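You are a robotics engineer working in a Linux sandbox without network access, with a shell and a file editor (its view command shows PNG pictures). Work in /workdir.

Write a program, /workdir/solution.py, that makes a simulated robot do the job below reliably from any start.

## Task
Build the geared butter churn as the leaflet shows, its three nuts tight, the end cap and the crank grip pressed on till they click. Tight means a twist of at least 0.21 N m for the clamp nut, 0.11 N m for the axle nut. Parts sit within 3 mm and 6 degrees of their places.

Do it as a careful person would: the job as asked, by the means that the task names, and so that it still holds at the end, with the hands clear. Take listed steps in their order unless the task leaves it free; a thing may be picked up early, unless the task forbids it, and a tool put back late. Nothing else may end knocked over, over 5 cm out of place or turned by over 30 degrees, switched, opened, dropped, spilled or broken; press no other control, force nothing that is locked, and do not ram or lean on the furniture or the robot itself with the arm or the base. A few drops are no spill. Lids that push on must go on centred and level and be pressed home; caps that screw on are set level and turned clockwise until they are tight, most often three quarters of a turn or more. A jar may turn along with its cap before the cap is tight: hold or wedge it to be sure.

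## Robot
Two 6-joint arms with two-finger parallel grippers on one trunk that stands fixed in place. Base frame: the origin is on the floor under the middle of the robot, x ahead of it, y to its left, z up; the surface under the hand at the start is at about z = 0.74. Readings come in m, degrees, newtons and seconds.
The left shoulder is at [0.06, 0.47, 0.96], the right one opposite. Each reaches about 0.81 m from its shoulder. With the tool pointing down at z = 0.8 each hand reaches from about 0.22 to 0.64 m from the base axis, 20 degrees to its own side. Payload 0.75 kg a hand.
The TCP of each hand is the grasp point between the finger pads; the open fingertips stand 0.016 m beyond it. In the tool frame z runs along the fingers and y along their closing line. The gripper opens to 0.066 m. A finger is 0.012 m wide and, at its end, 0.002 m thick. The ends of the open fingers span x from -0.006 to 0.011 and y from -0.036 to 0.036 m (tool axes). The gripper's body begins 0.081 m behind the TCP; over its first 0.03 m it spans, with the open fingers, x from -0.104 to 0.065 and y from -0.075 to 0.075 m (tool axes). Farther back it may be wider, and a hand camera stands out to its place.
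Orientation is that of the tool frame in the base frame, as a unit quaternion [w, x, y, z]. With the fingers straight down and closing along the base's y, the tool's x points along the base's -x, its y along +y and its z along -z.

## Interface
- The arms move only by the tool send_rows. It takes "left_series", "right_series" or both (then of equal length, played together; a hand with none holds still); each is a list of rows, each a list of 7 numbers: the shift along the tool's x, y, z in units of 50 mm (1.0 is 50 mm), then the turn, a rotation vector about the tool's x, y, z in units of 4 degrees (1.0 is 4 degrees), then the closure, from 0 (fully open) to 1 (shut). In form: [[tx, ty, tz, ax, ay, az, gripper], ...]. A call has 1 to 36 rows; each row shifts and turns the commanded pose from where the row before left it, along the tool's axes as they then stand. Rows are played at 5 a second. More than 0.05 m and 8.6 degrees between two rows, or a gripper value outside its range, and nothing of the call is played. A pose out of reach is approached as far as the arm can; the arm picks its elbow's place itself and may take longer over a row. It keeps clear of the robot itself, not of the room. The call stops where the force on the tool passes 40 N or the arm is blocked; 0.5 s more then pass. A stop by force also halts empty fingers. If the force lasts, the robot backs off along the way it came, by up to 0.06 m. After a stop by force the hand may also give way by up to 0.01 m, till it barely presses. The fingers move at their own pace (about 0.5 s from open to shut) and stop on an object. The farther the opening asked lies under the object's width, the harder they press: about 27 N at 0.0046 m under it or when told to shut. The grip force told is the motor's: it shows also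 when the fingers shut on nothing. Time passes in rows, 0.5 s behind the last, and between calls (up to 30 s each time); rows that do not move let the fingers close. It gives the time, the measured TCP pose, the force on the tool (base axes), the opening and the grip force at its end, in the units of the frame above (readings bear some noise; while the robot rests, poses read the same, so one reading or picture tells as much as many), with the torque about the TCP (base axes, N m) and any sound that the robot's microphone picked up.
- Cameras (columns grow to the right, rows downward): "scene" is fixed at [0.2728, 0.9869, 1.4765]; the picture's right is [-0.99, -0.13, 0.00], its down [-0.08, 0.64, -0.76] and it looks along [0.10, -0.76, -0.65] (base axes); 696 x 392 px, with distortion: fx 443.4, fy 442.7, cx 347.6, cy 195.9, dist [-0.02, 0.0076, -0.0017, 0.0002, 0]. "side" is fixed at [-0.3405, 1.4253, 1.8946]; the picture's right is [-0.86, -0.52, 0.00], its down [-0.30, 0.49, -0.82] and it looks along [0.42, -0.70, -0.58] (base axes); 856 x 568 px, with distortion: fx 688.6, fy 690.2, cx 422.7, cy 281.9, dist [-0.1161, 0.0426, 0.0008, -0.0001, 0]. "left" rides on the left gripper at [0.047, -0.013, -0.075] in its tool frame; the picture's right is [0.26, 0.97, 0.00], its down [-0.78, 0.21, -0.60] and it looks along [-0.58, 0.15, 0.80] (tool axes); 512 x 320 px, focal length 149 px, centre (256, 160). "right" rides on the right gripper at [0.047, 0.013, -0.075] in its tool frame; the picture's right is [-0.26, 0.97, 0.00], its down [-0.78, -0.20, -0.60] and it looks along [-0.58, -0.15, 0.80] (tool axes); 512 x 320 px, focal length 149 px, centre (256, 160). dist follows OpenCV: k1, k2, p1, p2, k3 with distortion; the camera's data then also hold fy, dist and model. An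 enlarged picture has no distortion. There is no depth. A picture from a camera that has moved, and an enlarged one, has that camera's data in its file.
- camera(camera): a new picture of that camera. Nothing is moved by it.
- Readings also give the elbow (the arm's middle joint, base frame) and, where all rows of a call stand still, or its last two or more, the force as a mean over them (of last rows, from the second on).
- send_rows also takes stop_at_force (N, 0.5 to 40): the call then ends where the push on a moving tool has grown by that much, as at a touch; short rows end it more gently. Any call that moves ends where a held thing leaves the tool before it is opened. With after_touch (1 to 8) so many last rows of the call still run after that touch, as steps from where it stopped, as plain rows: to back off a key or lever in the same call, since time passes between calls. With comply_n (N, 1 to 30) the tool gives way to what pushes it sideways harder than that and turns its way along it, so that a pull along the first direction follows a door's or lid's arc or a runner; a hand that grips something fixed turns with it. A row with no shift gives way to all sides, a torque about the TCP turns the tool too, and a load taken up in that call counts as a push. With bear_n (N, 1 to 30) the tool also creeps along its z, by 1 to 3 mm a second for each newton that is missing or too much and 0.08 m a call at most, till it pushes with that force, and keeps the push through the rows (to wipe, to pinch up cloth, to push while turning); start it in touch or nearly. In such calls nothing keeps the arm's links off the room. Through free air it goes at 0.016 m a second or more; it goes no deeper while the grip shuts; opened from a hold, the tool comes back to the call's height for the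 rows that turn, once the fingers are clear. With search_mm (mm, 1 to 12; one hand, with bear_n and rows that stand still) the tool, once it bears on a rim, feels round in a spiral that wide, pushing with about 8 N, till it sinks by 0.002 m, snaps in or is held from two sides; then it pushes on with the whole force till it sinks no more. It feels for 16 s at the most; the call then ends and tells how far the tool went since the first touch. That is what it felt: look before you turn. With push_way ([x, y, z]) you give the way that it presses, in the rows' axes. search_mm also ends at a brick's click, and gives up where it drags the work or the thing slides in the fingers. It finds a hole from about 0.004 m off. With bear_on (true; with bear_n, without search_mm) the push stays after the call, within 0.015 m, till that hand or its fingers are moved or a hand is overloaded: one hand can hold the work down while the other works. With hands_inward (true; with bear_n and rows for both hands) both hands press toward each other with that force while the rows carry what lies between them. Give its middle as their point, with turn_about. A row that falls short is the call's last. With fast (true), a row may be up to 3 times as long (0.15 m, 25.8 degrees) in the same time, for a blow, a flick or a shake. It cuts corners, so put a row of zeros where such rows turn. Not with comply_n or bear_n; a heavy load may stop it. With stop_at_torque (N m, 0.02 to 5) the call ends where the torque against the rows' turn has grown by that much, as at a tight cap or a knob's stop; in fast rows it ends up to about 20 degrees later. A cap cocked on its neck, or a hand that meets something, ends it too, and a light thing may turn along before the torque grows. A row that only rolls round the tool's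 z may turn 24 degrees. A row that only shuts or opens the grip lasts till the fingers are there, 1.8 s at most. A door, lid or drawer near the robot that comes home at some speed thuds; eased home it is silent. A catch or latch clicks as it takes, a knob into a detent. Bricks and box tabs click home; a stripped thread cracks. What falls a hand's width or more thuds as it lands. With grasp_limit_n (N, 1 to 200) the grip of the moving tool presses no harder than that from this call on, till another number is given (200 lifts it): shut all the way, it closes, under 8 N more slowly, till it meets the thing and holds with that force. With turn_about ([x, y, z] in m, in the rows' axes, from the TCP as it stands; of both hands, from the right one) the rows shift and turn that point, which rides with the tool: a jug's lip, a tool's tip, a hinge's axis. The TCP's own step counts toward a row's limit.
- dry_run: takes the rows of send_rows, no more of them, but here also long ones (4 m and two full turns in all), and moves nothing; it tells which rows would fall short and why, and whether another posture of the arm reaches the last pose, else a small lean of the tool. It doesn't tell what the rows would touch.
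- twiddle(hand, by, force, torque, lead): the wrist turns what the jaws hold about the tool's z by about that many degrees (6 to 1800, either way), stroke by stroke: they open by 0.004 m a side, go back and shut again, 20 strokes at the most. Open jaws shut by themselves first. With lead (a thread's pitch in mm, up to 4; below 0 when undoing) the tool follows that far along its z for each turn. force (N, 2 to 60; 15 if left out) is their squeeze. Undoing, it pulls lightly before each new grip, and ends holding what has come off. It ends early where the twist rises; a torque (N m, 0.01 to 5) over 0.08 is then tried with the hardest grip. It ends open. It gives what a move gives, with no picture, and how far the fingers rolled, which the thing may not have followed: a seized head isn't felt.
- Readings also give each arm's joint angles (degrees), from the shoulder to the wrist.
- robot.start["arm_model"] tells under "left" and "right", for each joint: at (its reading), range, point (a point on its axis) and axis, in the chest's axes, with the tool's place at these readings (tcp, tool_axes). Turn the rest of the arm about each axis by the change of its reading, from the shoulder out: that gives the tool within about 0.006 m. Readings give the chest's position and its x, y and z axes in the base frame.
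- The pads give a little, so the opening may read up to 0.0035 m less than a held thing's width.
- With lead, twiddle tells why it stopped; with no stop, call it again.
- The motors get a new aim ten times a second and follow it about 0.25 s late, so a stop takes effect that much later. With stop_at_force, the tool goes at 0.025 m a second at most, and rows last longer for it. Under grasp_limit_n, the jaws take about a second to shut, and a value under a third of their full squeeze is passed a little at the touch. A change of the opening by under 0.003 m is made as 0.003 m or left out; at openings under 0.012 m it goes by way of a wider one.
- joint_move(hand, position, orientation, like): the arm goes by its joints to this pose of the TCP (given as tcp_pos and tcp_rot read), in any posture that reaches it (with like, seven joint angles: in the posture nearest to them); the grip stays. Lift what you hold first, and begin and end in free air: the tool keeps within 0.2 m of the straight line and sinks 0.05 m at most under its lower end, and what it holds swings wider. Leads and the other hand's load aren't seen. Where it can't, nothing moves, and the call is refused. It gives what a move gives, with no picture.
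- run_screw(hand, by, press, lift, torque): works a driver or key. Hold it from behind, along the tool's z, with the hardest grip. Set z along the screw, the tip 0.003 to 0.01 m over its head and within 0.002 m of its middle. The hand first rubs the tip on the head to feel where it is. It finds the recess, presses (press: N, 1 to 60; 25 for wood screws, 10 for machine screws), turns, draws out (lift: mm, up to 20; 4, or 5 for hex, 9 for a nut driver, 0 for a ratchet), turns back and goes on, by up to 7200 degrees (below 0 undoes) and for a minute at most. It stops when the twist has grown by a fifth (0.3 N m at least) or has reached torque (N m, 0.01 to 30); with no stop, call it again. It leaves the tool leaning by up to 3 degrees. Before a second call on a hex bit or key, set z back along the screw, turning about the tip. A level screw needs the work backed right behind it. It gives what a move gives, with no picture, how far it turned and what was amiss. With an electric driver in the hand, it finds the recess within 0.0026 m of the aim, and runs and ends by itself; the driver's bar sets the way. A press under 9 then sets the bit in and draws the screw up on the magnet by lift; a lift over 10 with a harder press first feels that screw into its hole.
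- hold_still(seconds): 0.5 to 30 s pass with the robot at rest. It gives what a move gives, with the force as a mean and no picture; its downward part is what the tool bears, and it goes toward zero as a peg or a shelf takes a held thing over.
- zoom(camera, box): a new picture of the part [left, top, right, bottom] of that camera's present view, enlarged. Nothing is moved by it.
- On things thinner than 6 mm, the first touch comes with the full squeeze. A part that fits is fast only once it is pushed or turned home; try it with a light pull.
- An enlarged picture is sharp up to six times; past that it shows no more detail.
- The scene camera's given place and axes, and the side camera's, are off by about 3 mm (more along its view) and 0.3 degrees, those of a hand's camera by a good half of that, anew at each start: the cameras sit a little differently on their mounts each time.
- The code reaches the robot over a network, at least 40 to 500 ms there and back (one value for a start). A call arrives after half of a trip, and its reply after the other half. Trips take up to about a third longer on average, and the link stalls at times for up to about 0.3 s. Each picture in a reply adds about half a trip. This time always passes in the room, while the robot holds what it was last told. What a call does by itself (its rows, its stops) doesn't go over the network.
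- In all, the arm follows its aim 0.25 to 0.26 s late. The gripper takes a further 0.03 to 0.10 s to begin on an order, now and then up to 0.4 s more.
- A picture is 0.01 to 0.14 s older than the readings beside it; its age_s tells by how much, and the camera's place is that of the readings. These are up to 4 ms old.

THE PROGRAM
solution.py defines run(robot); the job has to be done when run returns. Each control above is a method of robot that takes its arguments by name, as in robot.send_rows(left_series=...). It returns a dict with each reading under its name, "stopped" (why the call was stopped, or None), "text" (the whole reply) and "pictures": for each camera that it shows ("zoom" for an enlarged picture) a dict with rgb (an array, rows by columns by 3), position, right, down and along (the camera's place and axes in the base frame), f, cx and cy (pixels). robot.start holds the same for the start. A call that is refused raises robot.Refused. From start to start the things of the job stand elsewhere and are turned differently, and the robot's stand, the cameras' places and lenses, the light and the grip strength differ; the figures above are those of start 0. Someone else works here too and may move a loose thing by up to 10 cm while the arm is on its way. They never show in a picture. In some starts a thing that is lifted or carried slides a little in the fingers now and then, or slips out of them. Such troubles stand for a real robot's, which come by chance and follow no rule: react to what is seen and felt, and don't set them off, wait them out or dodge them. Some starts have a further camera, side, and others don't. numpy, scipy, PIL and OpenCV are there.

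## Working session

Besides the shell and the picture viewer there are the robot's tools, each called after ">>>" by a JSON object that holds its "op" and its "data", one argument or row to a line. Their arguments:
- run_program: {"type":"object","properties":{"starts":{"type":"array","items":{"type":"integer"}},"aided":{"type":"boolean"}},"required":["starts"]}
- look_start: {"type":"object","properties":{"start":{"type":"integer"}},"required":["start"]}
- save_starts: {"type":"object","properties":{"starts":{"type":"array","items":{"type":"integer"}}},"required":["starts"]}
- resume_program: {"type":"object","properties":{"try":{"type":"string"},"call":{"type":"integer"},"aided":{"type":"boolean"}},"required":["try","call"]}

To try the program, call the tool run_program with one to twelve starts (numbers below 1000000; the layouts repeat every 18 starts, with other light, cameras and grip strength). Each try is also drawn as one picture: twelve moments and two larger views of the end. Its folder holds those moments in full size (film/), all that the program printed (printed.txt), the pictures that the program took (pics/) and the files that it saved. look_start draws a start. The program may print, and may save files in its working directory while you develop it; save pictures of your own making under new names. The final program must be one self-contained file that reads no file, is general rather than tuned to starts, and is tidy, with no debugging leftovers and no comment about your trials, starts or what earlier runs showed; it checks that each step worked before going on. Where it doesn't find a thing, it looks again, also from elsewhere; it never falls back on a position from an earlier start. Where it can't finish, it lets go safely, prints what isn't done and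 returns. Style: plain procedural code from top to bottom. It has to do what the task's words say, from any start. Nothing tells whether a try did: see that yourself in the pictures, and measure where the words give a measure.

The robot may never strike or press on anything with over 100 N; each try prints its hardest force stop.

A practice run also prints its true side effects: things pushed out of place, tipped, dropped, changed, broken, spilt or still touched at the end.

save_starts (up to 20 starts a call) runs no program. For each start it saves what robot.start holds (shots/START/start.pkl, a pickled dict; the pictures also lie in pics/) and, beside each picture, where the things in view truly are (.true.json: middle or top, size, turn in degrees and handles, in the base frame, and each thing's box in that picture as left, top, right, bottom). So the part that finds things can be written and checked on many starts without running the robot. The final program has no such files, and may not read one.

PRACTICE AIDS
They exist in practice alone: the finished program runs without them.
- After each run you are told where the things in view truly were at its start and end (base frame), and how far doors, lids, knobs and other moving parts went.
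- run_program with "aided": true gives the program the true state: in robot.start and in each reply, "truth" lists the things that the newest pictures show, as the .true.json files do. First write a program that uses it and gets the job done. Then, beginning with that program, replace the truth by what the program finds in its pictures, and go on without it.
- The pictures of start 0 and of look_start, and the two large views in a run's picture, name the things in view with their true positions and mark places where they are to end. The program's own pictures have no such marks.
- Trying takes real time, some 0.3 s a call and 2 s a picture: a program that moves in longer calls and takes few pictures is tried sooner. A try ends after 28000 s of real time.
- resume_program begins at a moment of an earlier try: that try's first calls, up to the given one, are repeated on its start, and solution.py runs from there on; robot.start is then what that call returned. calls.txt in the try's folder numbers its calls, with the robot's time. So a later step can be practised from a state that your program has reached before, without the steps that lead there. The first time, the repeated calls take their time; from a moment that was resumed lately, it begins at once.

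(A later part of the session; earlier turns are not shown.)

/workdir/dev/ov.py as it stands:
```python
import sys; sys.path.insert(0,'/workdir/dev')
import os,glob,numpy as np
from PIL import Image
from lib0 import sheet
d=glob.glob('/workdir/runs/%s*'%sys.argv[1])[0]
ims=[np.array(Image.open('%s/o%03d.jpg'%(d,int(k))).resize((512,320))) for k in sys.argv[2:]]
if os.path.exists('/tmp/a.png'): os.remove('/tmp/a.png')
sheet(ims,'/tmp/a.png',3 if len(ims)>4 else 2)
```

```bash
cd /workdir; cat src/h_plan.py
```

```text
# ---------------------------------------------------------------- choosing holds

# For each kind: how high the fingertips go on it and how wide it is there (mm), and the turns of the hand that suit it.
ANY_TURN = range(0, 360, 15)
HOLDS = {
    "jar": (88, 3.3, ANY_TURN),
    "paddle": (112, 8, ANY_TURN),
    "seal ring": (5, 9.6, ANY_TURN),
    "gear plate": (15, 22, (0, 15, 30, 150, 165, 180, 195, 210, 330, 345)),
    "clamp nut": (4.5, 27.4, ANY_TURN),
    "bush": (7.5, 23.8, ANY_TURN),
    "small gear": (10, 18, ANY_TURN),
    "end cap": (3.5, 15.7, ANY_TURN),
    "large gear": (14, 22, (45, 60, 75, 90, 105, 120, 135, 225, 240, 255, 270, 285, 300, 315)),
    "axle nut": (4.5, 24.6, ANY_TURN),
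    "crank grip": (30, 23, ANY_TURN),
}
WALLS = {"jar": 48.35, "seal ring": 47.2}
TILTS = (0, 10, 20, 30, 38, 44, 49, -10, -20, -30)
HOVER = 0.045


def open_for(part):
    return min(HOLDS[kind(part)][1] + 18, 66) * MM


def tool_on(point, yaw, tilt, forward=2.5):
    """The tool's pose with the point between the fingertips, leaning about their closing line."""
    R = about_z(yaw) @ about_y(-tilt) @ DOWN
    lift = 4 * np.cos(np.radians(tilt)) + 5 * abs(np.sin(np.radians(tilt)))
    return frame(R, np.array(point) + UP * lift * MM - R @ (forward * MM, 0, 12 * MM))


def lean_cost(tilt):
    return abs(tilt) / 25 + 0.4 * (tilt < 0)


def upright_holds(name):
    """Each hold on an upright part as (cost, lean, pose of the tool in the part's axes)."""
    tip, _, yaws = HOLDS[name]
    holds = []
    for yaw in yaws:
        spots = [about_z(yaw)[:2, 1] * WALLS[name] * side for side in (1, -1)] if name in WALLS else \
            [(0, AXLE * (name == "gear plate"))]
        askew = abs(wrap(yaw, 180)) / 40 if name == "gear plate" else 0
        holds += [(lean_cost(tilt) + askew, tilt, tool_on(np.r_[spot, tip] * MM, yaw, tilt, 1.0 if "nut" in name and not tilt else 2.5))
                  for spot in spots for tilt in TILTS]
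    return holds


UPRIGHT_HOLDS = {name: upright_holds(name) for name in HOLDS}


def upright(part):
    return world(part)[2, 2] > 0.85


def holds_on(part):
    """The holds on the part as it stands or lies now."""
    name, pose = kind(part), world(part)
    if upright(part):
        return UPRIGHT_HOLDS[name]
    waist = carry(pose, (0, 0, (HOLDS[name][0] + 5) * MM))
    waist[2] = max(waist[2] - 5 * MM, TABLE + 2 * MM)
    yaws = ANY_TURN if pose[2, 2] < -0.85 else heading(pose[:3, 2]) + np.array([0, 180])
    return [(lean_cost(tilt), tilt, inverse(pose) @ tool_on(waist + about_z(yaw)[:, 1] * WALLS.get(name, 0) * MM, yaw, tilt))
            for yaw in yaws for tilt in TILTS + (-40,)]


def strain(q):
    """How awkward a posture is; infinite if the arm can't take it."""
    return abs(q[5]) / 150 + abs(q[3]) / 90 + max(55 - q[2], 0) / 25 + max(q[4] - 105, 0) / 25 if allowed(q) else np.inf


def tightness(hand, tool, opening, cloud):
    """How close the hand comes to things on its way down to the pose; infinite if too close."""
    room = min(clearance(hand, within_reach(hand, raised(tool, h)), opening, cloud) for h in (0, 0.025, 0.06))
    return max(0.018 - room, 0) / 0.007 if room > 0.005 else np.inf


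def cheapest(options, further, limit=np.inf):
    """The option, a tuple that begins with its cost, that is cheapest once the dearer test is added."""
    best = None
    for option in sorted(options, key=lambda o: o[0]):
        if option[0] >= limit:
            break
        cost = option[0] + further(option)
        if cost < limit:
            best, limit = (cost,) + option[1:], cost
    return best


def ways_to_take(part):
    """Each (cost, hand, lean, hold) with which an arm reaches the part."""
    ways = [(cost + strain(joints_for(hand, world(part) @ hold)), hand, tilt, hold) for cost, tilt, hold in holds_on(part) for hand in HANDS]
    return [way for way in ways if way[0] < np.inf]


def best_way(part, ways, cloud):
    return cheapest(ways, lambda o: tightness(o[1], world(part) @ o[3], open_for(part), cloud)) or (np.inf,)


def stretch(hand, points):
    """How far out from the shoulder the points lie, seen from above."""
    return np.linalg.norm(np.asarray(points)[..., :2] - ARM[hand]["shoulder"][:2, 3], axis=-1)


# ---------------------------------------------------------------- planning the assembly

# For each part: what it goes on and its place there, then the heights above that place (mm) at which it
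# first passes something, at which it begins to fit closely, and at which it rests before it is screwed or pressed.
SEATS = {
    "jar": ("stand", (0, 0, 14), 12, 12, 0),
    "paddle": ("jar", (0, 0, 6), 105, 40, 0),
    "seal ring": ("jar", (0, 0, 102), 55, 8, 0),
    "gear plate": ("stand", (0, 0, 121), 50, 19, 0),
    "clamp nut 1": ("stand", (ROD, 0, 134), 13, 13, 8),
    "clamp nut 2": ("stand", (-ROD, 0, 134), 13, 13, 8),
    "bush": ("gear plate", (0, 0, 6.6), 43, 43, 0),
    "small gear": ("paddle", (0, 0, 124), 27, 27, 0),
    "end cap": ("paddle", (0, 0, 144), 7, 7, 0),
    "large gear": ("gear plate", (0, AXLE, 23), 40, 40, 0),
    "axle nut": ("gear plate", (0, AXLE, 51.3), 11.7, 11.7, 7),
    "crank grip": ("large gear", (0, CRANK, 8), 18, 18, 0),
}
SEAT_TURNS = {"gear plate": (0, 180), "small gear": (0, 90, 180, 270)}


def seat_of(part, yaw):
    return standing(*np.array(SEATS[part][1]) * MM, yaw)


def later_trouble(part, pose):
    """How hard this pose of a part makes it to fit the ones that follow."""
    if part == "gear plate":
        return max(stretch("left", carry(pose, (0, AXLE * MM, 0))) - 0.48, 0) / 0.02
    if part == "large gear":
        pin = carry(pose, (0, CRANK * MM, 0))
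        near = norm((pin - world("paddle")[:3, 3])[:2])
        return max(stretch("left", pin) - 0.5, 0) / 0.02 + max(0.07 - near, 0) / 0.01
    return 0


def plan_mount(part, most_tilt=90):
    """The cheapest (cost, hold, yaw on the seat) for the left hand to take the part and fit it, or None."""
    if not upright(part):
        return None
    parent, here, cloud = world(SEATS[part][0]), world(part), obstacles([part])
    home = (parent @ seat_of(part, 0))[:3, 3]
    above = cloud[(cloud[:, 2] > home[2] + (HOLDS[kind(part)][0] + 3) * MM) & (np.hypot(*(cloud - home)[:, :2].T) > 0.01)]
    seats = [(yaw, parent @ seat_of(part, yaw)) for yaw in SEAT_TURNS.get(part, range(0, 360, 20))]

    def fitting(hold):
        options = [(strain(joints_for("left", raised(seat @ hold, SEATS[part][2] * MM))) + later_trouble(part, seat), yaw, seat @ hold)
                   for yaw, seat in seats]
        return cheapest(options, lambda o: tightness("left", o[2], (HOLDS[kind(part)][1] + 10) * MM, above)) or (np.inf,)

    options = [(cost + strain(joints_for("left", here @ hold)), hold) for cost, tilt, hold in holds_on(part)
               if abs(tilt) <= most_tilt * ("nut" not in part)]
    best = cheapest(options, lambda o: tightness("left", here @ o[1], open_for(part), cloud) + fitting(o[1])[0])
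    return best and best + (fitting(best[1])[1],)


# ---------------------------------------------------------------- planning moves on the table

SPOTS = np.array([(x, y, TABLE) for x in np.arange(0.26, 0.63, 0.02) for y in np.arange(-0.3, 0.63, 0.02)])
BASE = np.array([0.09, 0.062])
TRAIL = 0.16
CHURN = np.concatenate([CLOUDS["stand"], carry(seat_of("jar", 0), CLOUDS["jar"])] + [
    carry(seat_of("gear plate", yaw) @ T, CLOUDS[name])
    for yaw in (0, 180) for name, T in (("gear plate", np.eye(4)), ("large gear", seat_of("large gear", 0)))])


def room_map(outlines):
    """A function that tells how far points lie from all the outlines, seen from above."""
    free = np.full((400, 250), 255, np.uint8)
    for points in outlines:
        cv2.fillConvexPoly(free, cv2.convexHull(((points[:, :2] + (0, 0.7)) / 0.004).astype(np.int32)), 0)
    room = cv2.distanceTransform(free, cv2.DIST_L2, 5) * 0.004
    return lambda points: sample(room, (points[..., :2] + (0, 0.7)) / 0.004)


def ground_of(part, pose):
    """Points all over the part, seen from above."""
    cloud = carry(pose, CLOUDS[kind(part)])
    rim = cloud[np.argmax(cloud[:, :2] @ circle(1, 16).T, axis=0)]
    return np.concatenate([rim.mean(0) + (rim - rim.mean(0)) * share for share in (1, 0.65, 0.3)])


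def rests_for(part, hold):
    """The ways to rest the part from this hold, as (cost, pose over the origin): as it is, or turned toward upright."""
    R = world(part)[:3, :3]
    if upright(part):
        turns = [(0, swing(R[:, 2], UP))]
    elif R[2, 2] < -0.85:
        turns = [(18, np.eye(3))] + [(9, turn(R @ hold[:3, 1] * np.pi / 2 * way)) for way in (1, -1)]
    else:
        turns = [(9, np.eye(3)), (0, swing(R[:, 2], UP))]
    rests = []
    for cost, change in turns:
        lean = change @ R @ hold[:3, :3]
        if -0.72 < lean[2, 0] < 0.73 and lean[2, 2] < -0.6 or -0.78 < lean[2, 0] < 0 > lean[2, 2]:
            rest = frame(change @ R)
            rest[:3, 3] = -rest[:3, 2] * (1, 1, 0) * HEIGHT[kind(part)] / 2 - UP * carry(rest, CLOUDS[kind(part)])[:, 2].min()
            rests.append((cost, rest))
    return rests


def plan_move(part, track=()):
    """The cheapest (cost, hand, hold, place) that brings the part nearer to being fitted by the left hand, or None.
    A part that is in a hand already keeps its hold."""
    here, cloud = world(part), obstacles([part])
    things = [PLATFORM] + [carry(world(name), CLOUDS[kind(name)]) for name in known_things((part,) + HANDS)]
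    things += [carry(T, CHURN) for T in list(track) + [world("stand")]]
    room, headroom = room_map(things), room_map([p[p[:, 2] > TABLE + 0.07] for p in things if p[:, 2].max() > TABLE + 0.07])
    bother = np.linalg.norm(SPOTS - here[:3, 3], axis=1) + np.maximum(0.33 - SPOTS[:, 0], 0) / 0.07

    def placing(hand, hold):
        options = []
        for cost, rest in rests_for(part, hold):
            for yaw in range(0, 360, 20):
                turned = frame(about_z(yaw)) @ rest
                tool = turned @ hold
                wrist = np.linalg.norm(SPOTS + carry(tool, (0, 0, -HAND_LENGTH)) - ARM[hand]["shoulder"][:3, 3], axis=1)
                handle, gaps = SPOTS + carry(tool, (0, 0, 0.012)), room(SPOTS[:, None] + ground_of(part, turned)).min(1)
                far = stretch("left", handle)
                costs = cost + bother + np.maximum(far - 0.53, 0) / 0.03 + np.maximum(0.33 - far, 0) / 0.02
                costs += np.where(gaps > 0.015, np.maximum(0.045 - gaps, 0) / 0.025, np.inf) + np.maximum(0.09 - headroom(handle), 0) / 0.025
                costs += np.where(wrist < 0.587, np.maximum(wrist - 0.56, 0) / 0.03, np.inf)
                for k in np.argsort(costs)[:12 if cost == 0 else 3]:
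                    place = shift(*SPOTS[k]) @ turned
                    options.append((costs[k] + strain(joints_for(hand, raised(place @ hold, 0.01))), place))
        return cheapest(options, lambda o: tightness(hand, o[1] @ hold, open_for(part), cloud) + raising(o[1]), 25) or (np.inf,)

    def raising(place):
        if abs(place[2, 2]) > 0.5:
            return 0
        tools = [tool_on(place[:3, 3] + place[:3, 2] * 0.03, heading(place[:3, 2] * way), tilt) for way, tilt in ((-1, 44), (1, -40))]
        options = [(strain(joints_for(hand, T)), hand, T) for T in tools for hand in HANDS]
        return max((cheapest(options, lambda o: tightness(o[1], o[2], open_for(part), cloud)) or (np.inf,))[0] - 1.2, 0)

    groups = {}
    for way in ways_to_take(part):
        groups.setdefault((way[1], way[2], way[3][2, 2] > 0), []).append(way)
    holds = [(0, PARENT[part], 0, inverse(POSE[part]))] if PARENT[part] in HANDS else [best_way(part, ways, cloud) for ways in groups.values()]
    best = cheapest(holds, lambda o: placing(o[1], o[3])[0])
    return best and (best[0], best[1], best[3], placing(best[1], best[3])[1])


def rods_of(pose):
    return carry(pose, [(ROD * MM, 0, 0), (-ROD * MM, 0, 0)])


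def trailed(pose, rod, way, distance):
    """The stand's pose after one rod has been pulled so far along a heading; it follows like a trailer."""
    start = rods_of(pose)[rod]
    askew = np.radians(wrap(heading(start - pose[:3, 3]) - way))
    yaw = way + np.degrees(2 * np.arctan(np.tan(askew / 2) * np.exp(-distance / TRAIL)))
    return frame(about_z(yaw + 180 * rod), start + about_z(way)[:, 0] * distance - about_z(yaw)[:, 0] * ROD * MM)


def in_the_way(track, rod):
    """The loose parts that the stand or the hand would meet along these poses of the stand."""
    blockers = []
    for part in PARTS[1:]:
        if PARENT[part] is None:
            pose, radius = world(part), RADIUS[kind(part)] if upright(part) else HEIGHT[kind(part)]
            seen = np.array([carry(inverse(T), pose[:3, 3])[:2] for T in track])
            gaps = np.linalg.norm(np.maximum(np.abs(seen) - BASE, 0), axis=1) - radius
            to_hand = np.linalg.norm(seen - (ROD * MM * (1 - 2 * rod), 0), axis=1) - radius
            if gaps.min() < 0.018 or HEIGHT[kind(part)] > 0.1 and to_hand.min() < 0.06:
                blockers.append(part)
    return blockers


def loose_near(pose):
    return [part for part in PARTS[1:] if PARENT[part] is None and norm((world(part) - pose)[:2, 3]) < 0.3]


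def hindrance(part, ways, cloud):
    """How much harder the cloud makes it to take the part."""
    return min(best_way(part, ways, cloud)[0], 15) - min(best_way(part, ways, PLATFORM)[0], 15)


def hemmed_in(stand):
    """The loose parts that would be much harder to take once the churn stands at this pose."""
    return [part for part in loose_near(stand) if part in PARTS[4:] and hindrance(part, ways_to_take(part), carry(stand, CHURN)) > 1.1]


def plan_drag():
    """The cheapest (cost, rod, heading, track, parts in the way, tool's pose) to get the stand in reach, or None.
    A track of one pose means that the stand may stay."""
    here = world("stand")
    ways = {part: ways_to_take(part) for part in loose_near(here)}
    shut_off = [part for part in ways if hindrance(part, ways[part], carry(here, CLOUDS["stand"])) > 2]
    far = stretch("left", rods_of(here)).max()
    options = [(max(far - 0.54, 0) / 0.012, 0, 0, [here], [])] if far < 0.562 else []
    for rod in (0, 1):
        for way in range(40, 230, 10):
            if angle_between(rods_of(here)[rod] - here[:3, 3], about_z(way)[:, 0]) < 80:
                track = [trailed(here, rod, way, d) for d in np.arange(0, 0.36, 0.015)]
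                for k, end in enumerate(track[2:], 2):
                    far, edge = stretch("left", rods_of(end)).max(), carry(end, CLOUDS["stand"])[:, 0].min()
                    if edge > 0.24 and far > 0.42:
                        blockers = in_the_way(track[:k + 1], rod)
                        cost = 2 + max(far - 0.525, 0) / 0.012 + len(blockers) + 0.06 * k + max(0.33 - edge, 0) / 0.05
                        options.append((cost, rod, way, track[:k + 1], blockers))

    def holding(rod, way, track, blockers):
        if len(track) == 1:
            return 0, None
        cloud, others = obstacles(blockers), obstacles(blockers + ["stand"])
        pull = shift(*rods_of(track[-1])[rod] - rods_of(here)[rod])
        tools = [(tilt, tool_on(rods_of(here)[rod] + 0.072 * UP, way + side, tilt) @ shift(z=0.01))
                 for side in (90, -90) for tilt in (0, 10, 20, 30, 38)]
        return cheapest([(tilt / 50 + (strain(joints_for("left", T)) + strain(joints_for("left", pull @ T))) / 2, T) for tilt, T in tools],
                        lambda o: (tightness("left", o[1], 0.04, cloud) + tightness("left", pull @ o[1], 0.04, others)) / 2) or (np.inf,)

    def hindering(track):
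        return sum(hindrance(part, ways[part], carry(track[-1], CLOUDS["stand"])) for part in shut_off)

    best = cheapest(options, lambda o: holding(*o[1:])[0] + hindering(o[3]))
    return best and best + (holding(*best[1:])[1],)
```

```bash
cd /workdir; grep -n "^\[7[4-9][0-9] \|^\[8[0-6][0-9] " runs/033_start21/v.txt | cut -d: -f2- | cut -c1-170 | grep -v "identify\|scan" | head -70
```

```text
[746 1211s]  o195 right large gear m0.63 n1900 z2.5 d [-1.  -0.4 -1.8  0.1  0.3  1.1] s3
[746 1211s] set down large gear [ 2.4  0.4 -0.   0.   0.   0.9] [322.   0.] err [14.  0. -0.] yaw -37/-50 tilt 0/0
[750 1227s]  o196 left large gear m0.69 n2093 z2.7 d [-6.6 -2.3 -1.2 -0.1  0.1  0.2] s14
[750 1227s]     wide m0.69 [ -6.6  -2.3  -1.2  -0.1  -0.  -12.6]
[751 1227s] RECOVER
[757 1241s]  o197 left large gear m0.70 n2240 z2.8 d [-1.4 -0.3 -0.9 -0.  -0.   0. ] s3
[760 1244s]  o198 left large gear m0.70 n2986 z3.3 d [-0.1  0.2 -0.1 -0.   0.   0. ] s0
[766 1253s]  o199 left large gear m0.73 n2134 z2.4 d [ 0.8  0.  -0.1 -0.  -0.1 -0.2] s1
[766 1253s] took left large gear tilt -1 in hand [-0.4  0.2  0.3 -0.2 -0.2  0.2] w20.9
[768 1260s]  o200 left large gear m0.16 n2122 z2.4 d [-0.1  0.  -0.   0.1 -0.1 -0. ] s1
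[768 1260s]     wide m0.71 [-0.  -0.1  0.1 -0.2  0.  -6.9]
[769 1260s]  o201 left small gear m0.00 n0 z6.0 d [0. 0. 0. 0. 0. 0.] s250
[770 1260s]  o202 left gear plate m0.41 n456 z3.2 d [ 0.  -0.1  0.3 -0.   0.   0. ] s0
[770 1260s] RECOVER
[772 1264s]  o203 left large gear m0.71 n1805 z2.1 d [ 0.  -0.  -0.  -0.   0.  -0.1] s0
[773 1268s] send_rows {'stopped': 'stopped in row 8 (left hand): the force on the tool passed its limit at 68 ', 'stops so far': '1, the hardest at 68 N'}
[773 1268s] RECOVER
[774 1269s] send_rows {'stops so far': '1, the hardest at 68 N'}
[775 1271s] send_rows {'stops so far': '1, the hardest at 68 N'}
[776 1271s]  o204 left large gear m0.08 n1815 z2.1 d [-0. -0. -0.  0. -0.  0.] s0
[776 1271s]     wide m0.13 [  6.7   0.4 -10.2  -1.1 -18.7  -1.7]
[777 1274s] send_rows {'stopped': 'stopped in row 7 (left hand): the force on the tool passed its limit at 59 ', 'stops so far': '2, the hardest at 68 N'}
[777 1274s] RECOVER
[778 1276s] send_rows {'stops so far': '2, the hardest at 68 N'}
[779 1278s] send_rows {'stops so far': '2, the hardest at 68 N'}
[780 1278s]  o205 left large gear m0.09 n1815 z2.1 d [ 0.  0.  0. -0.  0.  0.] s0
[780 1278s]     wide m0.67 [ 12.3  -4.2  13.8  -9.9 -34.5  -4.6]
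[781 1281s] send_rows {'stopped': 'stopped in row 7 (left hand): the force on the tool passed its limit at 52 ', 'stops so far': '3, the hardest at 68 N'}
[781 1281s] RECOVER
[782 1282s] send_rows {'stops so far': '3, the hardest at 68 N'}
[783 1284s] send_rows {'stops so far': '3, the hardest at 68 N'}
[784 1284s]  o206 left large gear m0.11 n1063 z2.0 d [ 0.   0.1 -0.  -0.1  0.  -0.1] s1
[784 1284s]     wide m0.65 [  1.3  -1.3   2.1   6.8 -13.8 -19.4]
[785 1289s] send_rows {'stops so far': '3, the hardest at 68 N'}
[786 1289s]  o207 left large gear m0.73 n1266 z2.3 d [ 0.3  0.  -0.1 -0.2  0.3  0.5] s17
[786 1289s]     wide m0.73 [ 0.4  0.1 -0.2 -0.2  0.4  0.6]
[787 1292s] send_rows {'stops so far': '3, the hardest at 68 N'}
[788 1293s] send_rows {'stops so far': '3, the hardest at 68 N'}
[789 1294s] send_rows {'stops so far': '3, the hardest at 68 N'}
[790 1296s] send_rows {'stops so far': '3, the hardest at 68 N'}
[791 1297s] send_rows {'stops so far': '3, the hardest at 68 N'}
[792 1299s] send_rows {'stops so far': '3, the hardest at 68 N'}
[793 1301s] send_rows {'stops so far': '3, the hardest at 68 N'}
[794 1301s]  o208 left large gear m0.22 n1442 z2.4 d [-0.7  3.6 -2.2  2.2 -0.2 -0.5] s4
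[794 1301s] RECOVER
[795 1303s] send_rows {'stops so far': '3, the hardest at 68 N'}
[796 1308s] send_rows {'stops so far': '3, the hardest at 68 N'}
[797 1309s] send_rows {'stops so far': '3, the hardest at 68 N'}
[805 1322s] send_rows {'stops so far': '3, the hardest at 68 N'}
[806 1323s] send_rows {'stops so far': '3, the hardest at 68 N'}
[807 1323s]  o213 left large gear m0.68 n1887 z6.0 d [ 1.9 -0.3 -1.3  0.  -0.  -0.1] s4
[808 1323s]  o214 left axle nut m0.69 n786 z6.0 d [ 0.1  0.2  0.1  0.   0.  -0. ] s0
[816 1336s] send_rows {'stops so far': '3, the hardest at 68 N'}
[817 1340s] send_rows {'stops so far': '3, the hardest at 68 N'}
[818 1340s]  o220 left large gear m0.72 n2127 z2.7 d [ 0.4  0.2 -0.9  0.  -0.3  0.1] s2
[820 1344s] send_rows {'stops so far': '3, the hardest at 68 N'}
[821 1344s]  o221 left large gear m0.73 n2907 z3.3 d [ 0.1 -0.1  0.2 -0.  -0.1 -0. ] s1
[822 1346s] send_rows {'stops so far': '3, the hardest at 68 N'}
[823 1348s] send_rows {'stops so far': '3, the hardest at 68 N'}
[824 1349s] send_rows {'stops so far': '3, the hardest at 68 N'}
[825 1350s] send_rows {'stops so far': '3, the hardest at 68 N'}
[826 1352s] send_rows {'stops so far': '3, the hardest at 68 N'}
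[827 1353s] send_rows {'stops so far': '3, the hardest at 68 N'}
[828 1355s] send_rows {'stops so far': '3, the hardest at 68 N'}
[829 1355s]  o222 left large gear m0.73 n2128 z2.4 d [-0.6  0.4 -0.5  0.   0.1 -0.1] s1
[829 1355s] took left large gear tilt -1 in hand [ 0.3  0.   0.5  0.2 -0.2  0.1] w20.9
[830 1360s] send_rows {'stops so far': '3, the hardest at 68 N'}
[831 1360s]  o223 left large gear m0.74 n2151 z2.4 d [-0.   0.  -0.   0.1 -0.  -0. ] s0
[832 1360s]  o224 left small gear m0.79 n1203 z5.9 d [-1.   1.   1.7  0.1  0.6 -1.1] s14
[833 1360s]  o225 left gear plate m0.54 n591 z2.7 d [-0.2 -0.4  0.  -0.1  0.1  0.6] s14
```

```bash
cd /workdir; grep -n "^\[8[3-6][0-9] " runs/033_start21/v.txt | cut -d: -f2- | cut -c1-150 | grep -v "identify\|scan\|stops so far': '3, the hardest at 68 N'}$" | sed -n 1,22p; grep "identify.*stand" runs/033_start21/v.txt | cut -c1-150;  rm -f /tmp/a.png; python3 dev/ov.py 033_start21 201 202 225 228 229 230
```

```text
[831 1360s]  o223 left large gear m0.74 n2151 z2.4 d [-0.   0.  -0.   0.1 -0.  -0. ] s0
[832 1360s]  o224 left small gear m0.79 n1203 z5.9 d [-1.   1.   1.7  0.1  0.6 -1.1] s14
[833 1360s]  o225 left gear plate m0.54 n591 z2.7 d [-0.2 -0.4  0.  -0.1  0.1  0.6] s14
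[836 1366s]  o226 left large gear m0.73 n2140 z2.4 d [-0.  0.  0.  0.  0. -0.] s0
[837 1366s]  o227 left small gear m0.78 n1384 z5.2 d [-0.6  0.6 -0.2  0.   0.2 -0.3] s4
[838 1366s]  o228 left gear plate m0.65 n455 z2.4 d [-0.1 -0.  -0.2  0.  -0.   0.3] s5
[846 1381s]   wriggle 6 sank 6.7 [-1.9 -1.9 15.4] F[-3.0, 2.3, -1.7] T[0.01, 0.04, -0.09] w20.9 g33
[849 1386s]   wriggle 6 sank 5.0 [-1.  -1.3  7.1] F[-3.5, 2.7, -0.9] T[0.0, -0.08, -0.12] w20.9 g33
[851 1389s] lower large gear from 40.0 [ 1.1 -1.  -0.8 -0.3 -0.3 -0.1] F[3.5, -2.2, -1.3] T[0.0, -0.07, 0.08] w20.9 g33
[855 1394s]  o229 left large gear m0.04 n2289 z2.9 d [-0.1 -0.1 -0.2  0.  -0.  -0.9] s0
[858 1399s]  o230 left stand m0.89 n208 z2.7 d [ 1.2  0.8  0.5  0.1 -0.2 -0. ] s2
[859 1399s]  o231 left large gear m0.03 n2659 z3.8 d [ 0.3  0.6 -0.1 -0.   0.1 -1.9] s2
[860 1399s]  o232 left large gear m0.04 n2023 z3.0 d [ 0.   0.5 -0.  -0.  -0.  -2.1] s1
[862 1406s]  o233 left stand m0.80 n331 z2.0 d [-0.   0.8  0.3  0.1  0.1  0.1] s1
[863 1406s]  o234 left large gear m0.05 n2652 z3.8 d [ 1.2 -0.3 -0.1  0.   0.1  1.6] s3
[864 1406s]  o235 left large gear m0.04 n2059 z3.0 d [ 0.3  0.3  0.1 -0.   0.   1.4] s1
[866 1416s]  o236 left stand m0.81 n535 z2.1 d [-0.5  1.3  0.7  0.1  0.1 -0.1] s1
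[867 1416s]  o237 left large gear m0.04 n2726 z3.8 d [ 0.  -0.2  0.2  0.  -0.  -2.5] s2
[868 1416s]  o238 left large gear m0.06 n2094 z2.9 d [-0.6 -0.2 -0.   0.  -0.   2. ] s2
[868 1416s] seated large gear [ 0. -0.  0.] 0.0 deg LOST err [-152.  -48.  141.] yaw 7/160 tilt 0/0
[868 1416s]   truth large gear [0.637, 0.205, 0.754] yaw 160.0 tilt 0 [0.74, 0.768]
[868 1416s] RECOVER
[2 0s] identify scene stand [429. 183.] err [ 8.  1. -3.] yaw -91/-91 tilt 0/0  71 34 26 26 13 25 17 25 71
[799 1309s] identify scene stand [432. 216.] False  14 9 7 44 43 26 11 9 33
[802 1309s] identify side stand [435. 222.] False  6 6 6 8 12 8 7 9 6
[803 1309s] identify side stand [417.  36.] False  7 5 7 6 8 6 7 6 8
[804 1309s] identify side stand [507. 192.] False  8 6 3 9 10 8 7 8 8
[810 1323s] identify left stand [426. 228.] False  33 32 14 10 11 51 51 9 12
[811 1323s] identify left stand [507.  66.] False  12 13 18 22 13 10 17 15 13
[812 1323s] identify left stand [429.  72.] False  9 16 18 15 16 22 13 12 16
[813 1323s] identify left stand [483. -12.] False  13 10 15 18 12 11 14 14 13
[815 1323s] identify scene stand [429. 210.] err [ 8. -2. -3.] yaw 89/-91 tilt 0/0  65 65 66 13 13 33 22 11 12
```

View /tmp/a.png

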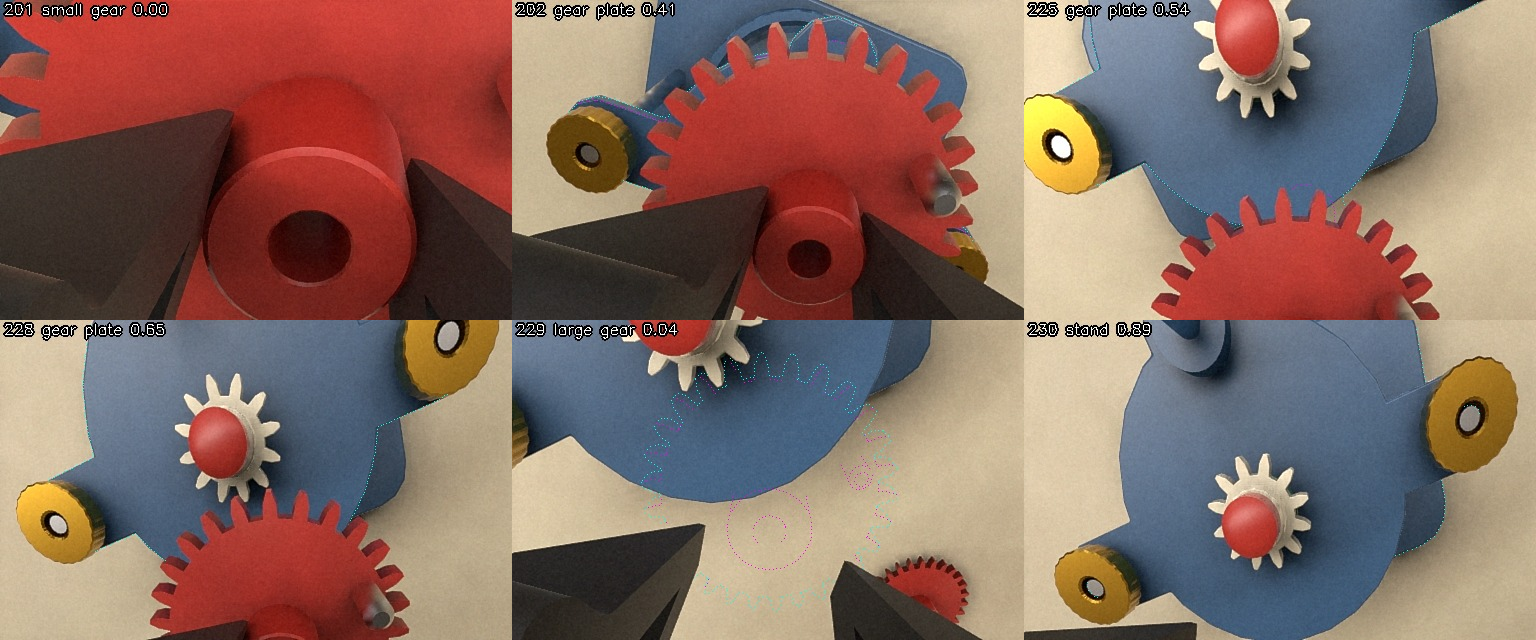

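```bash
cd /workdir; cat src/c_fit.py; sed -n 1,90p src/a_geo.py | grep -n "^def \|^[A-Z]" | cut -c1-150
```

```text
# ---------------------------------------------------------------- fitting shapes to pictures

TONES = np.array([[1 / 3, 1 / 3, 1 / 3], [1.6, -1.6, 0], [0, -1.6, 1.6]])
TINTS = np.zeros((10, 2))
TINTS[[BLUE, WOOD, ORANGE, BRASS, GREEN, RED]] = (-0.51, 0.57), (0.26, -0.33), (1.05, -0.36), (0.35, -1.15), (-0.9, -0.53), (1.2, 0)

NO_FIT = {"match": 0.0, "worth": -1.0, "seen": 0.0, "information": np.zeros((6, 6)), "views": []}


def project(pic, points):
    c = (np.atleast_2d(points) - pic["T"][:3, 3]) @ pic["T"][:3, :3]
    depth = np.maximum(c[:, 2], 1e-4)
    x, y = c[:, 0] / depth, c[:, 1] / depth
    if pic["dist"] is not None:
        k1, k2, p1, p2, k3 = pic["dist"]
        r = np.minimum(x * x + y * y, 2.0)
        g = 1 + k1 * r + k2 * r * r + k3 * r ** 3
        x, y = x * g + 2 * p1 * x * y + p2 * (r + 2 * x * x), y * g + p1 * (r + 2 * y * y) + 2 * p2 * x * y
    return np.c_[pic["f"] * x + pic["cx"], pic["fy"] * y + pic["cy"]]


def in_view(pic, points, margin=2.0):
    uv = project(pic, points)
    height, width = pic["rgb"].shape[:2]
    ahead = (np.atleast_2d(points) - pic["T"][:3, 3]) @ pic["T"][:3, 2] > 0.01
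    return ahead & (uv.min(1) > margin) & (uv[:, 0] < width - 1 - margin) & (uv[:, 1] < height - 1 - margin)


def as_picture(raw):
    """A picture as the robot gives it, with its camera's pose as a matrix."""
    u, _, v = np.linalg.svd(np.array([raw["right"], raw["down"], raw["along"]], float).T)
    return {"rgb": np.asarray(raw["rgb"]), "T": frame(u @ v, raw["position"]), "dist": raw.get("dist"),
            "f": raw["f"], "fy": raw.get("fy", raw["f"]), "cx": raw["cx"] - 0.5, "cy": raw["cy"] - 0.5, "slopes": {}}


def slopes(pic, blur):
    """Steps of brightness, redness and blueness to the right and downward, as shares of the light there."""
    if blur not in pic["slopes"]:
        rgb = pic["rgb"].astype(np.float32) + 14
        soft = cv2.GaussianBlur(rgb, (0, 0), blur)
        light = cv2.blur(cv2.blur(soft, (int(2 * blur) * 2 + 7,) * 2), (7, 7))
        gain = 2.5 * np.hypot(blur, 0.9) / 8
        pic["slopes"][blur] = [cv2.transform(cv2.Sobel(soft, -1, k, 1 - k) / light, TONES * gain) for k in (1, 0)]
    return pic["slopes"][blur]


def sample(image, uv):
    flat = uv.reshape(-1, 2).astype(np.float32)
    count = len(flat)
    flat = np.concatenate([flat, np.zeros((-count % 512, 2), np.float32)]).reshape(-1, 512, 2)
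    values = cv2.remap(image, flat, None, cv2.INTER_LINEAR, borderMode=cv2.BORDER_REPLICATE)
    return values.reshape((-1,) + image.shape[2:])[:count].reshape(uv.shape[:-1] + image.shape[2:])


def hidden(eye, points, tris):
    """Which of the points lie behind one of the triangles, seen from the eye."""
    rays, corners = points - eye, tris - eye
    ahead = unit(rays.mean(0))
    corners = corners[np.einsum("ij,ij->i", np.cross(corners[:, 0], corners[:, 1]), corners[:, 2]) < 0]
    across = unit(np.cross(ahead, np.eye(3)[np.argmin(np.abs(ahead))]))
    axes = np.array([across, np.cross(ahead, across), ahead]).T
    p, c = rays @ axes, corners @ axes
    keep = c[:, :, 2].max(1) > 1e-3
    corners, c = corners[keep], c[keep]
    p, c = p[:, :2] / np.maximum(p[:, 2:], 1e-6), c[:, :, :2] / np.maximum(c[:, :, 2:], 1e-6)
    low, high = c.min(1), c.max(1)
    keep = (low < p.max(0)).all(1) & (high > p.min(0)).all(1)
    corners, low, high = corners[keep], low[keep], high[keep]
    i, j = np.nonzero((p[:, :1] > low[:, 0]) & (p[:, :1] < high[:, 0]) & (p[:, 1:] > low[:, 1]) & (p[:, 1:] < high[:, 1]))
    walls = np.cross(corners, np.roll(corners, -1, axis=1))
    inside = (np.einsum("nkj,nj->nk", walls[j], rays[i]) <= 0).all(1)
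    i, j = i[inside], j[inside]
    normal = walls[j].sum(1)
    share = np.einsum("nj,nj->n", normal, corners[j, 0]) / np.minimum(np.einsum("nj,nj->n", normal, rays[i]), -1e-15)
    result = np.zeros(len(points), bool)
    result[i[(1 - share) * np.linalg.norm(rays[i], axis=1) > 0.8 * MM]] = True
    return result


def outline(shape, pose, pic, cover=None, count=500):
    """Points along the edges of the shape that the picture should show, in the shape's own axes."""
    back = inverse(pose)
    eye = carry(back, pic["T"][:3, 3])
    edges = shape["edges"]
    facing = np.einsum("nkj,nj->nk", edges[:, 2:], unit(eye - edges[:, :2].mean(1)))
    rim = facing[:, 0] * facing[:, 1] < 0
    chosen = np.flatnonzero((rim | shape["sharp"] & (facing.min(1) > 0.1)) & (shape["strength"] > 0))
    ends = carry(pose, edges[chosen, :2].reshape(-1, 3))
    uv = np.clip(project(pic, ends), -300, 1200).reshape(-1, 2, 2)
    shown = in_view(pic, ends, -300).reshape(-1, 2).any(1)
    total = np.cumsum(np.linalg.norm(uv[:, 1] - uv[:, 0], axis=1) * shown)
    if not len(total) or total[-1] < 20:
        return None
    spacing = max(total[-1] / (1.6 * count), 1.5)
    marks = np.arange(spacing / 2, total[-1], spacing)
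    k = np.searchsorted(total, marks)
    before = np.r_[0, total][k]
    share = ((marks - before) / (total[k] - before))[:, None]
    e = chosen[k]
    points = edges[e, 0] * (1 - share) + edges[e, 1] * share
    keep = in_view(pic, carry(pose, points), 4)
    if keep.sum() < 8:
        return None
    points, e = points[keep], e[keep]
    outward = unit(edges[e, 2] + edges[e, 3])
    keep = ~hidden(eye, points + outward * 0.15 * MM, shape["tris"])
    if cover is not None and len(cover):
        keep &= ~hidden(eye, points, carry(back, cover))
    if keep.sum() < 8:
        return None
    points, outward, e = points[keep], outward[keep], e[keep]
    beside = points + outward * 2.5 * np.linalg.norm(points - eye, axis=1, keepdims=True) / pic["f"]
    outer = rim[e] & ~hidden(eye, eye + 3 * (beside - eye), shape["tris"])
    colour = shape["colour"][e]
    return {"pic": pic, "points": points, "along": unit(edges[e, 1] - edges[e, 0]), "outward": outward, "edge": e,
            "tint": unit(TINTS[colour]) * outer[:, None], "faint": np.where(colour == GLASS, 0.04, 0.1), "spacing": spacing,
            "weight": np.where(outer, 1.0, 0.5) * shape["strength"][e]}


def on_picture(marks, pose):
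    """Where the outline's points fall in their picture, and the direction out of the shape there."""
    pic = marks["pic"]
    uv = project(pic, carry(pose, marks["points"]))
    along = unit(project(pic, carry(pose, marks["points"] + marks["along"] * 1e-5)) - uv)
    out = project(pic, carry(pose, marks["points"] + marks["outward"] * 1e-5)) - uv
    normal = along[:, ::-1] * (1, -1)
    return uv, normal * np.where((normal * out).sum(1) < 0, -1, 1)[:, None]


def likeness(marks, spots, normal, blur):
    """How much each of a point's spots looks like its edge (1 at most), and the size of the step there."""
    right, down = (sample(s, spots) for s in slopes(marks["pic"], blur))
    nx, ny = normal.astype(np.float32).T[:, :, None, None]
    across, along = right * nx + down * ny, down * nx - right * ny
    power, stray = np.einsum("nkj,nkj->nk", across, across), np.einsum("nkj,nkj->nk", along, along)
    step = np.sqrt(power)
    fall = -np.einsum("nkj,nj->nk", across[:, :, 1:], marks["tint"])
    wrong = marks["tint"].any(1)[:, None] * (1 - np.clip(fall / (0.3 * step + 0.02), 0, 1))
    return (power - stray) / (power + stray + marks["faint"][:, None] ** 2) * (1 - 0.7 * wrong), step


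def rates(marks, pose, normal):
    """Pixels along each normal for each of the six ways of nudging the pose."""
    pic = marks["pic"]
    world = carry(pose, marks["points"])
    c = (world - pic["T"][:3, 3]) @ pic["T"][:3, :3]
    ray = np.c_[normal, -(normal * c[:, :2]).sum(1) / c[:, 2]] * pic["f"] / c[:, 2:] @ pic["T"][:3, :3].T
    return np.c_[ray, np.cross(world - pose[:3, 3], ray)]


def nearest_edges(marks, pose, reach):
    """For each point the offset in pixels to the best edge within reach, and how plain that edge is."""
    uv, normal = on_picture(marks, pose)
    offsets = np.linspace(-reach - 1, reach + 1, int(min(4 * reach + 5, 41)))
    plain, strength = likeness(marks, uv[:, None] + normal[:, None] * offsets[:, None], normal, 0.7)
    peak = (strength[:, 1:-1] >= strength[:, :-2]) & (strength[:, 1:-1] > strength[:, 2:])
    plain = np.maximum(plain[:, 1:-1], 0)
    best = np.argmax(peak * plain * strength[:, 1:-1] ** 0.3 * np.exp(-0.7 * (offsets[1:-1] / reach) ** 2), axis=1)
    rows = np.arange(len(uv))
    a, b, c = (strength[rows, best + k] for k in range(3))
    fine = np.clip(0.5 * (a - c) / np.minimum(a - 2 * b + c, -1e-9), -0.5, 0.5) * (offsets[1] - offsets[0])
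    return uv, normal, offsets[best + 1] + fine, plain[rows, best] * peak[rows, best]


def refine(shape, pose, pics, spread, expected, cover=None, reaches=(4, 3, 2, 1.5, 1.5)):
    """Draw the pose to the nearest edges. spread: covariance of the pose about what is expected."""
    prior = np.linalg.inv(spread)
    views, drawn = [], None
    for reach in reaches:
        if drawn is None or norm(gap(drawn, pose) * (1, 1, 1, 0.03, 0.03, 0.03)) > 1.0 * MM:
            views, drawn = [v for v in (outline(shape, pose, p, cover) for p in pics) if v], pose
        if not views:
            return dict(NO_FIT, pose=pose)
        found = [nearest_edges(v, pose, reach) for v in views]
        J = np.concatenate([rates(v, pose, f[1]) for v, f in zip(views, found)])
        offset = np.concatenate([f[2] for f in found])
        plain = np.concatenate([f[3] for f in found])
        weight = np.concatenate([v["weight"] * min(v["spacing"] / 12, 1.0) for v in views])
        pull, step = gap(pose, expected), np.zeros(6)
        for width in (1.0, 0.7, 0.5, 0.4):
            w = weight * plain / (1 + ((offset - J @ step) / (reach * width)) ** 2) ** 2 / max(0.25 * reach, 0.5) ** 2
            information = J.T @ (J * w[:, None])
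            step = np.linalg.solve(information + prior, J.T @ (w * offset) + prior @ pull)
        pose = nudge(pose, step)
    match = float((weight * plain * np.exp(-((offset - J @ step) / 1.2) ** 2)).sum() / weight.sum())
    surprise = float((pull - step) @ prior @ (pull - step))
    return {"pose": pose, "match": match, "worth": match - 0.004 * surprise, "information": information, "views": views,
            "seen": sum(len(v["points"]) * v["spacing"] for v in views)}


def seek(shape, pose, pic, spread, cover, count):
    """The best few poses on a grid along the ways in which the spread moves the outline most."""
    marks = outline(shape, pose, pic, cover, 140)
    if marks is None:
        return []
    uv, normal = on_picture(marks, pose)
    root = np.linalg.cholesky(spread)
    moves = np.stack([rates(marks, pose, normal * 0 + way) @ root for way in np.eye(2)], 1)
    across = np.einsum("nk,nkj->nj", normal, moves)
    squares, ways = np.linalg.eigh(across.T @ across / len(uv))
    sizes, pitch = np.sqrt(np.maximum(squares, 1e-9)), 2.0
    while np.prod(2 * np.round(3.2 * sizes / pitch - 0.3) + 1) > 2500:
        pitch *= 1.1
    ends = np.round(3.2 * sizes / pitch - 0.3)
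    nodes = np.stack(np.meshgrid(*[np.arange(-n, n + 1) for n in ends]), -1).reshape(-1, 6)
    nodes = nodes[np.linalg.norm(nodes * pitch / sizes, axis=1) < 3.8]
    steps = nodes * pitch / sizes @ ways.T
    spots = uv[:, None] + np.einsum("nkj,mj->nmk", moves, steps, optimize=True)
    score = marks["weight"] @ likeness(marks, spots, normal, float(round(0.7 * pitch)))[0] / marks["weight"].sum()
    score -= 0.004 * (steps ** 2).sum(1)
    poses, top = [], score.max()
    while len(poses) < count and score.max() >= top - 0.15:
        best = np.argmax(score)
        poses.append(nudge(pose, root @ steps[best]))
        score[np.abs(nodes - nodes[best]).max(1) <= 1] = -9
    if pitch < 2.7:
        return poses
    narrow = root @ ways * np.minimum(0.45 * pitch / sizes, 1)
    return [p for coarse in poses for p in seek(shape, coarse, pic, narrow @ narrow.T, cover, 1)]


def fit(shape, pose, pics, spread, cover=None, count=3):
    """The pose near the given one at which the shape suits the pictures best."""
    fits = [refine(shape, first, pics, spread, pose, cover) for first in seek(shape, pose, pics[0], spread, cover, count)]
    return max(fits + [dict(NO_FIT, pose=pose)], key=lambda f: f["worth"])


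def spread_of(move, tilt, spin=None, rise=None, R=np.eye(3)):
    """A covariance for nudges from deviations in mm and degrees, across and along the z of R."""
    spin, rise = tilt if spin is None else spin, move if rise is None else rise
    C = np.zeros((6, 6))
    C[:3, :3] = R @ np.diag((np.array([move, move, rise]) * MM) ** 2) @ R.T
    C[3:, 3:] = R @ np.diag(np.radians([tilt, tilt, spin]) ** 2) @ R.T
    return C
7:MM = 1e-3
8:UP = np.array([0.0, 0.0, 1.0])
9:DOWN = np.diag([-1.0, 1.0, -1.0])
14:def frame(R=np.eye(3), p=(0, 0, 0)):
21:def shift(x=0.0, y=0.0, z=0.0):
25:def turn(vector):
29:def turn_of(R):
33:def about_z(degrees):
37:def about_y(degrees):
41:def about_x(degrees):
45:def inverse(T):
49:def carry(T, points):
53:def unit(v):
58:def norm(v):
62:def heading(v):
66:def wrap(degrees, period=360.0):
70:def angle_between(a, b):
74:def swing(a, b):
79:def nudge(T, step):
84:def gap(A, B):
89:def standing(x, y, z, yaw=0.0):
```

```bash
cd /workdir; grep "jar" runs/033_start19/v.txt | cut -c1-170 | head -12; echo; grep "jar" runs/033_start21/v.txt | cut -c1-170 | head -14; echo;  grep "jar" runs/033_start20/v.txt | cut -c1-170 | head -8; for s in 19 20 21; do grep -c . runs/033_start$s/calls.txt; grep -i "setback" runs/033_start$s/printed.txt | sort | uniq -c | cut -c1-120; done
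```

```text
[15 0s] identify scene jar [555. 267.] err [-2.  4.  0.] yaw -2/-84 tilt 0/0  62 38 15 12 24 26 16 10 21 18 13 13 19 33 30 24 13 15 13 18
[32 25s]  o36 left jar m0.61 n2409 z5.3 d [-1.2 -0.5 -0.4  0.1  0.1 -0.5] s28
[49 40s]  o43 right jar m0.47 n244 z6.0 d [ 0.3 -0.5 -0.4 -0.1  0.1 -0.1] s1
[50 40s]  at jar [538. 247.] err [-5.  6. -0.] yaw -3/-84 tilt 0/0
[54 55s]  o44 left jar m0.05 n2099 z2.2 d [-3.1 -1.1 -3.   0.1  0.1  0. ] s2
[59 61s] identify scene jar [549. 312.] err [-4.  6.  0.] yaw -1/-83 tilt 0/0  67 42 11 19 27 24 16 14 18 17 16 12 22 31 32 12 12 11 19 20
[62 69s]  o47 left jar m0.23 n2115 z2.1 d [ 1.8  8.3 -1.  -0.1 -0.  -0.4] s14
[65 71s]  o48 left jar m0.65 n2499 z2.3 d [-0.6  1.3  1.1 -0.2 -0.2  0.2] s15
[72 78s]  o49 left jar m0.64 n2064 z1.8 d [-2.1 -0.5 -0.2 -0.6 -0.1  0. ] s5
[72 78s] took left jar tilt -2 in hand [ 0.7 -0.8 -1.   0.3 -0.6 -0.1] w3.6
[74 82s]  o50 left jar m0.65 n2075 z1.8 d [-0.1 -0.1 -0.1 -0.1  0.   0. ] s1
[80 89s]  o51 left jar m0.68 n1950 z2.0 d [ 1.  -2.3  2.1 -0.4 -0.4  0.3] s9

[18 0s] identify scene jar [504. 402.] err [3. 4. 0.] yaw 4/-151 tilt 0/0  66 46 9 12 14 15 7 13 28 26 10 8 17 19 11 8 16 31 31 17
[37 47s]  o38 left jar m0.57 n2416 z4.7 d [-0.4 -1.6  0.2  0.2  0.1  0.6] s47
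[53 69s]  at jar [517. 383.] err [ 3.  2. -0.] yaw 5/-151 tilt 0/0
[124 198s] STEP 1 jar real 202
[127 204s]  o59 left jar m0.10 n2085 z2.2 d [ 0.3  0.2 -0.1  0.1 -0.2  0. ] s1
[132 210s] identify scene jar [483. 351.] err [3. 0. 0.] yaw 3/-151 tilt 0/0  65 42 9 12 20 20 7 23 27 28 12 8 12 17 12 8 20 30 30 17
[135 217s]  o62 left jar m0.59 n2055 z2.2 d [ 1.4 -2.  -0.6 -0.2 -0.  -0.4] s3
[138 220s]  o63 left jar m0.60 n2469 z2.3 d [0.  0.1 0.3 0.1 0.  0.2] s1
[145 230s]  o64 left jar m0.60 n2090 z1.8 d [-1.  -0.2 -0.7 -0.3 -0.1  0. ] s2
[145 230s] took left jar tilt -2 in hand [ 1.  -1.2 -0.5  0.5 -0.5 -0.1] w3.3
[147 236s]  o65 left jar m0.56 n2066 z1.8 d [-0.3 -0.  -0.7  0.  -0.  -0.2] s33
[150 240s]  o67 left jar m0.67 n2068 z1.8 d [-0.  -0.1  0.  -0.1  0.  -0. ] s0
[160 253s] lower jar from 12.0 [-1.2  1.2 -1.   0.1  0.1  0.1] F[1.0, -1.9, 1.5] T[0.05, 0.26, -0.01] w3.1 g33
[164 258s]  o69 left jar m0.70 n2193 z2.2 d [-0.9  1.5 -0.7  0.2 -0.1 -0.5] s4

[18 0s] identify scene jar [651. 237.] err [ 0. -5.  0.] yaw -4/-86 tilt 0/0  64 50 15 15 14 27 26 27 14 13 17 17 12 10 23 21 22 10 9 14
[37 29s]  o49 left jar m0.30 n2205 z6.0 d [-0.3 -0.1 -0.4 -0.   0.1  0.8] s3
[54 42s]  at jar [659. 291.] err [-1. -2.  0.] yaw -4/-86 tilt 0/0
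[107 114s] STEP 1 jar real 133
[110 120s]  o66 left jar m0.55 n2232 z1.8 d [ 1.7  3.8 -0.2  0.4 -0.3  0.5] s7
[113 121s]  o67 left jar m0.56 n2554 z2.0 d [-0.   0.4 -0.3 -0.   0.   0. ] s2
[122 130s]  o68 left jar m0.54 n2209 z1.7 d [-4.1 -0.3 -1.1 -0.9  1.  -0.3] s19
[122 130s] took left jar tilt 9 in hand [ 2.5 -1.9  0.4  0.8  0.4 -0.1] w3.5
1583
      1 Setback: the clamp nut 1 isn't seen on its thread
      7 Setback: the clamp nut 1 isn't to be seen
      1 Setback: the jar isn't where it was
1724
      1 Setback: the clamp nut 2 isn't seen on its thread
      7 Setback: the clamp nut 2 isn't to be seen
919
      1 Setback: stopped in row 5 (left hand): the held thing left the tool; the commanded pose is now the measured one
      1 Setback: stopped in row 7 (left hand): the force on the tool passed its limit at 52 N (the readings are from aft
      1 Setback: stopped in row 7 (left hand): the force on the tool passed its limit at 59 N (the readings are from aft
      1 Setback: stopped in row 8 (left hand): the force on the tool passed its limit at 68 N (the readings are from aft
      1 Setback: the jar isn't where it was
      1 Setback: the large gear doesn't sit as it should
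      1 Setback: the large gear isn't where it was set down
      1 Setback: the large gear lies otherwise than it seemed
      1 Setback: the place for the large gear isn't seen
```

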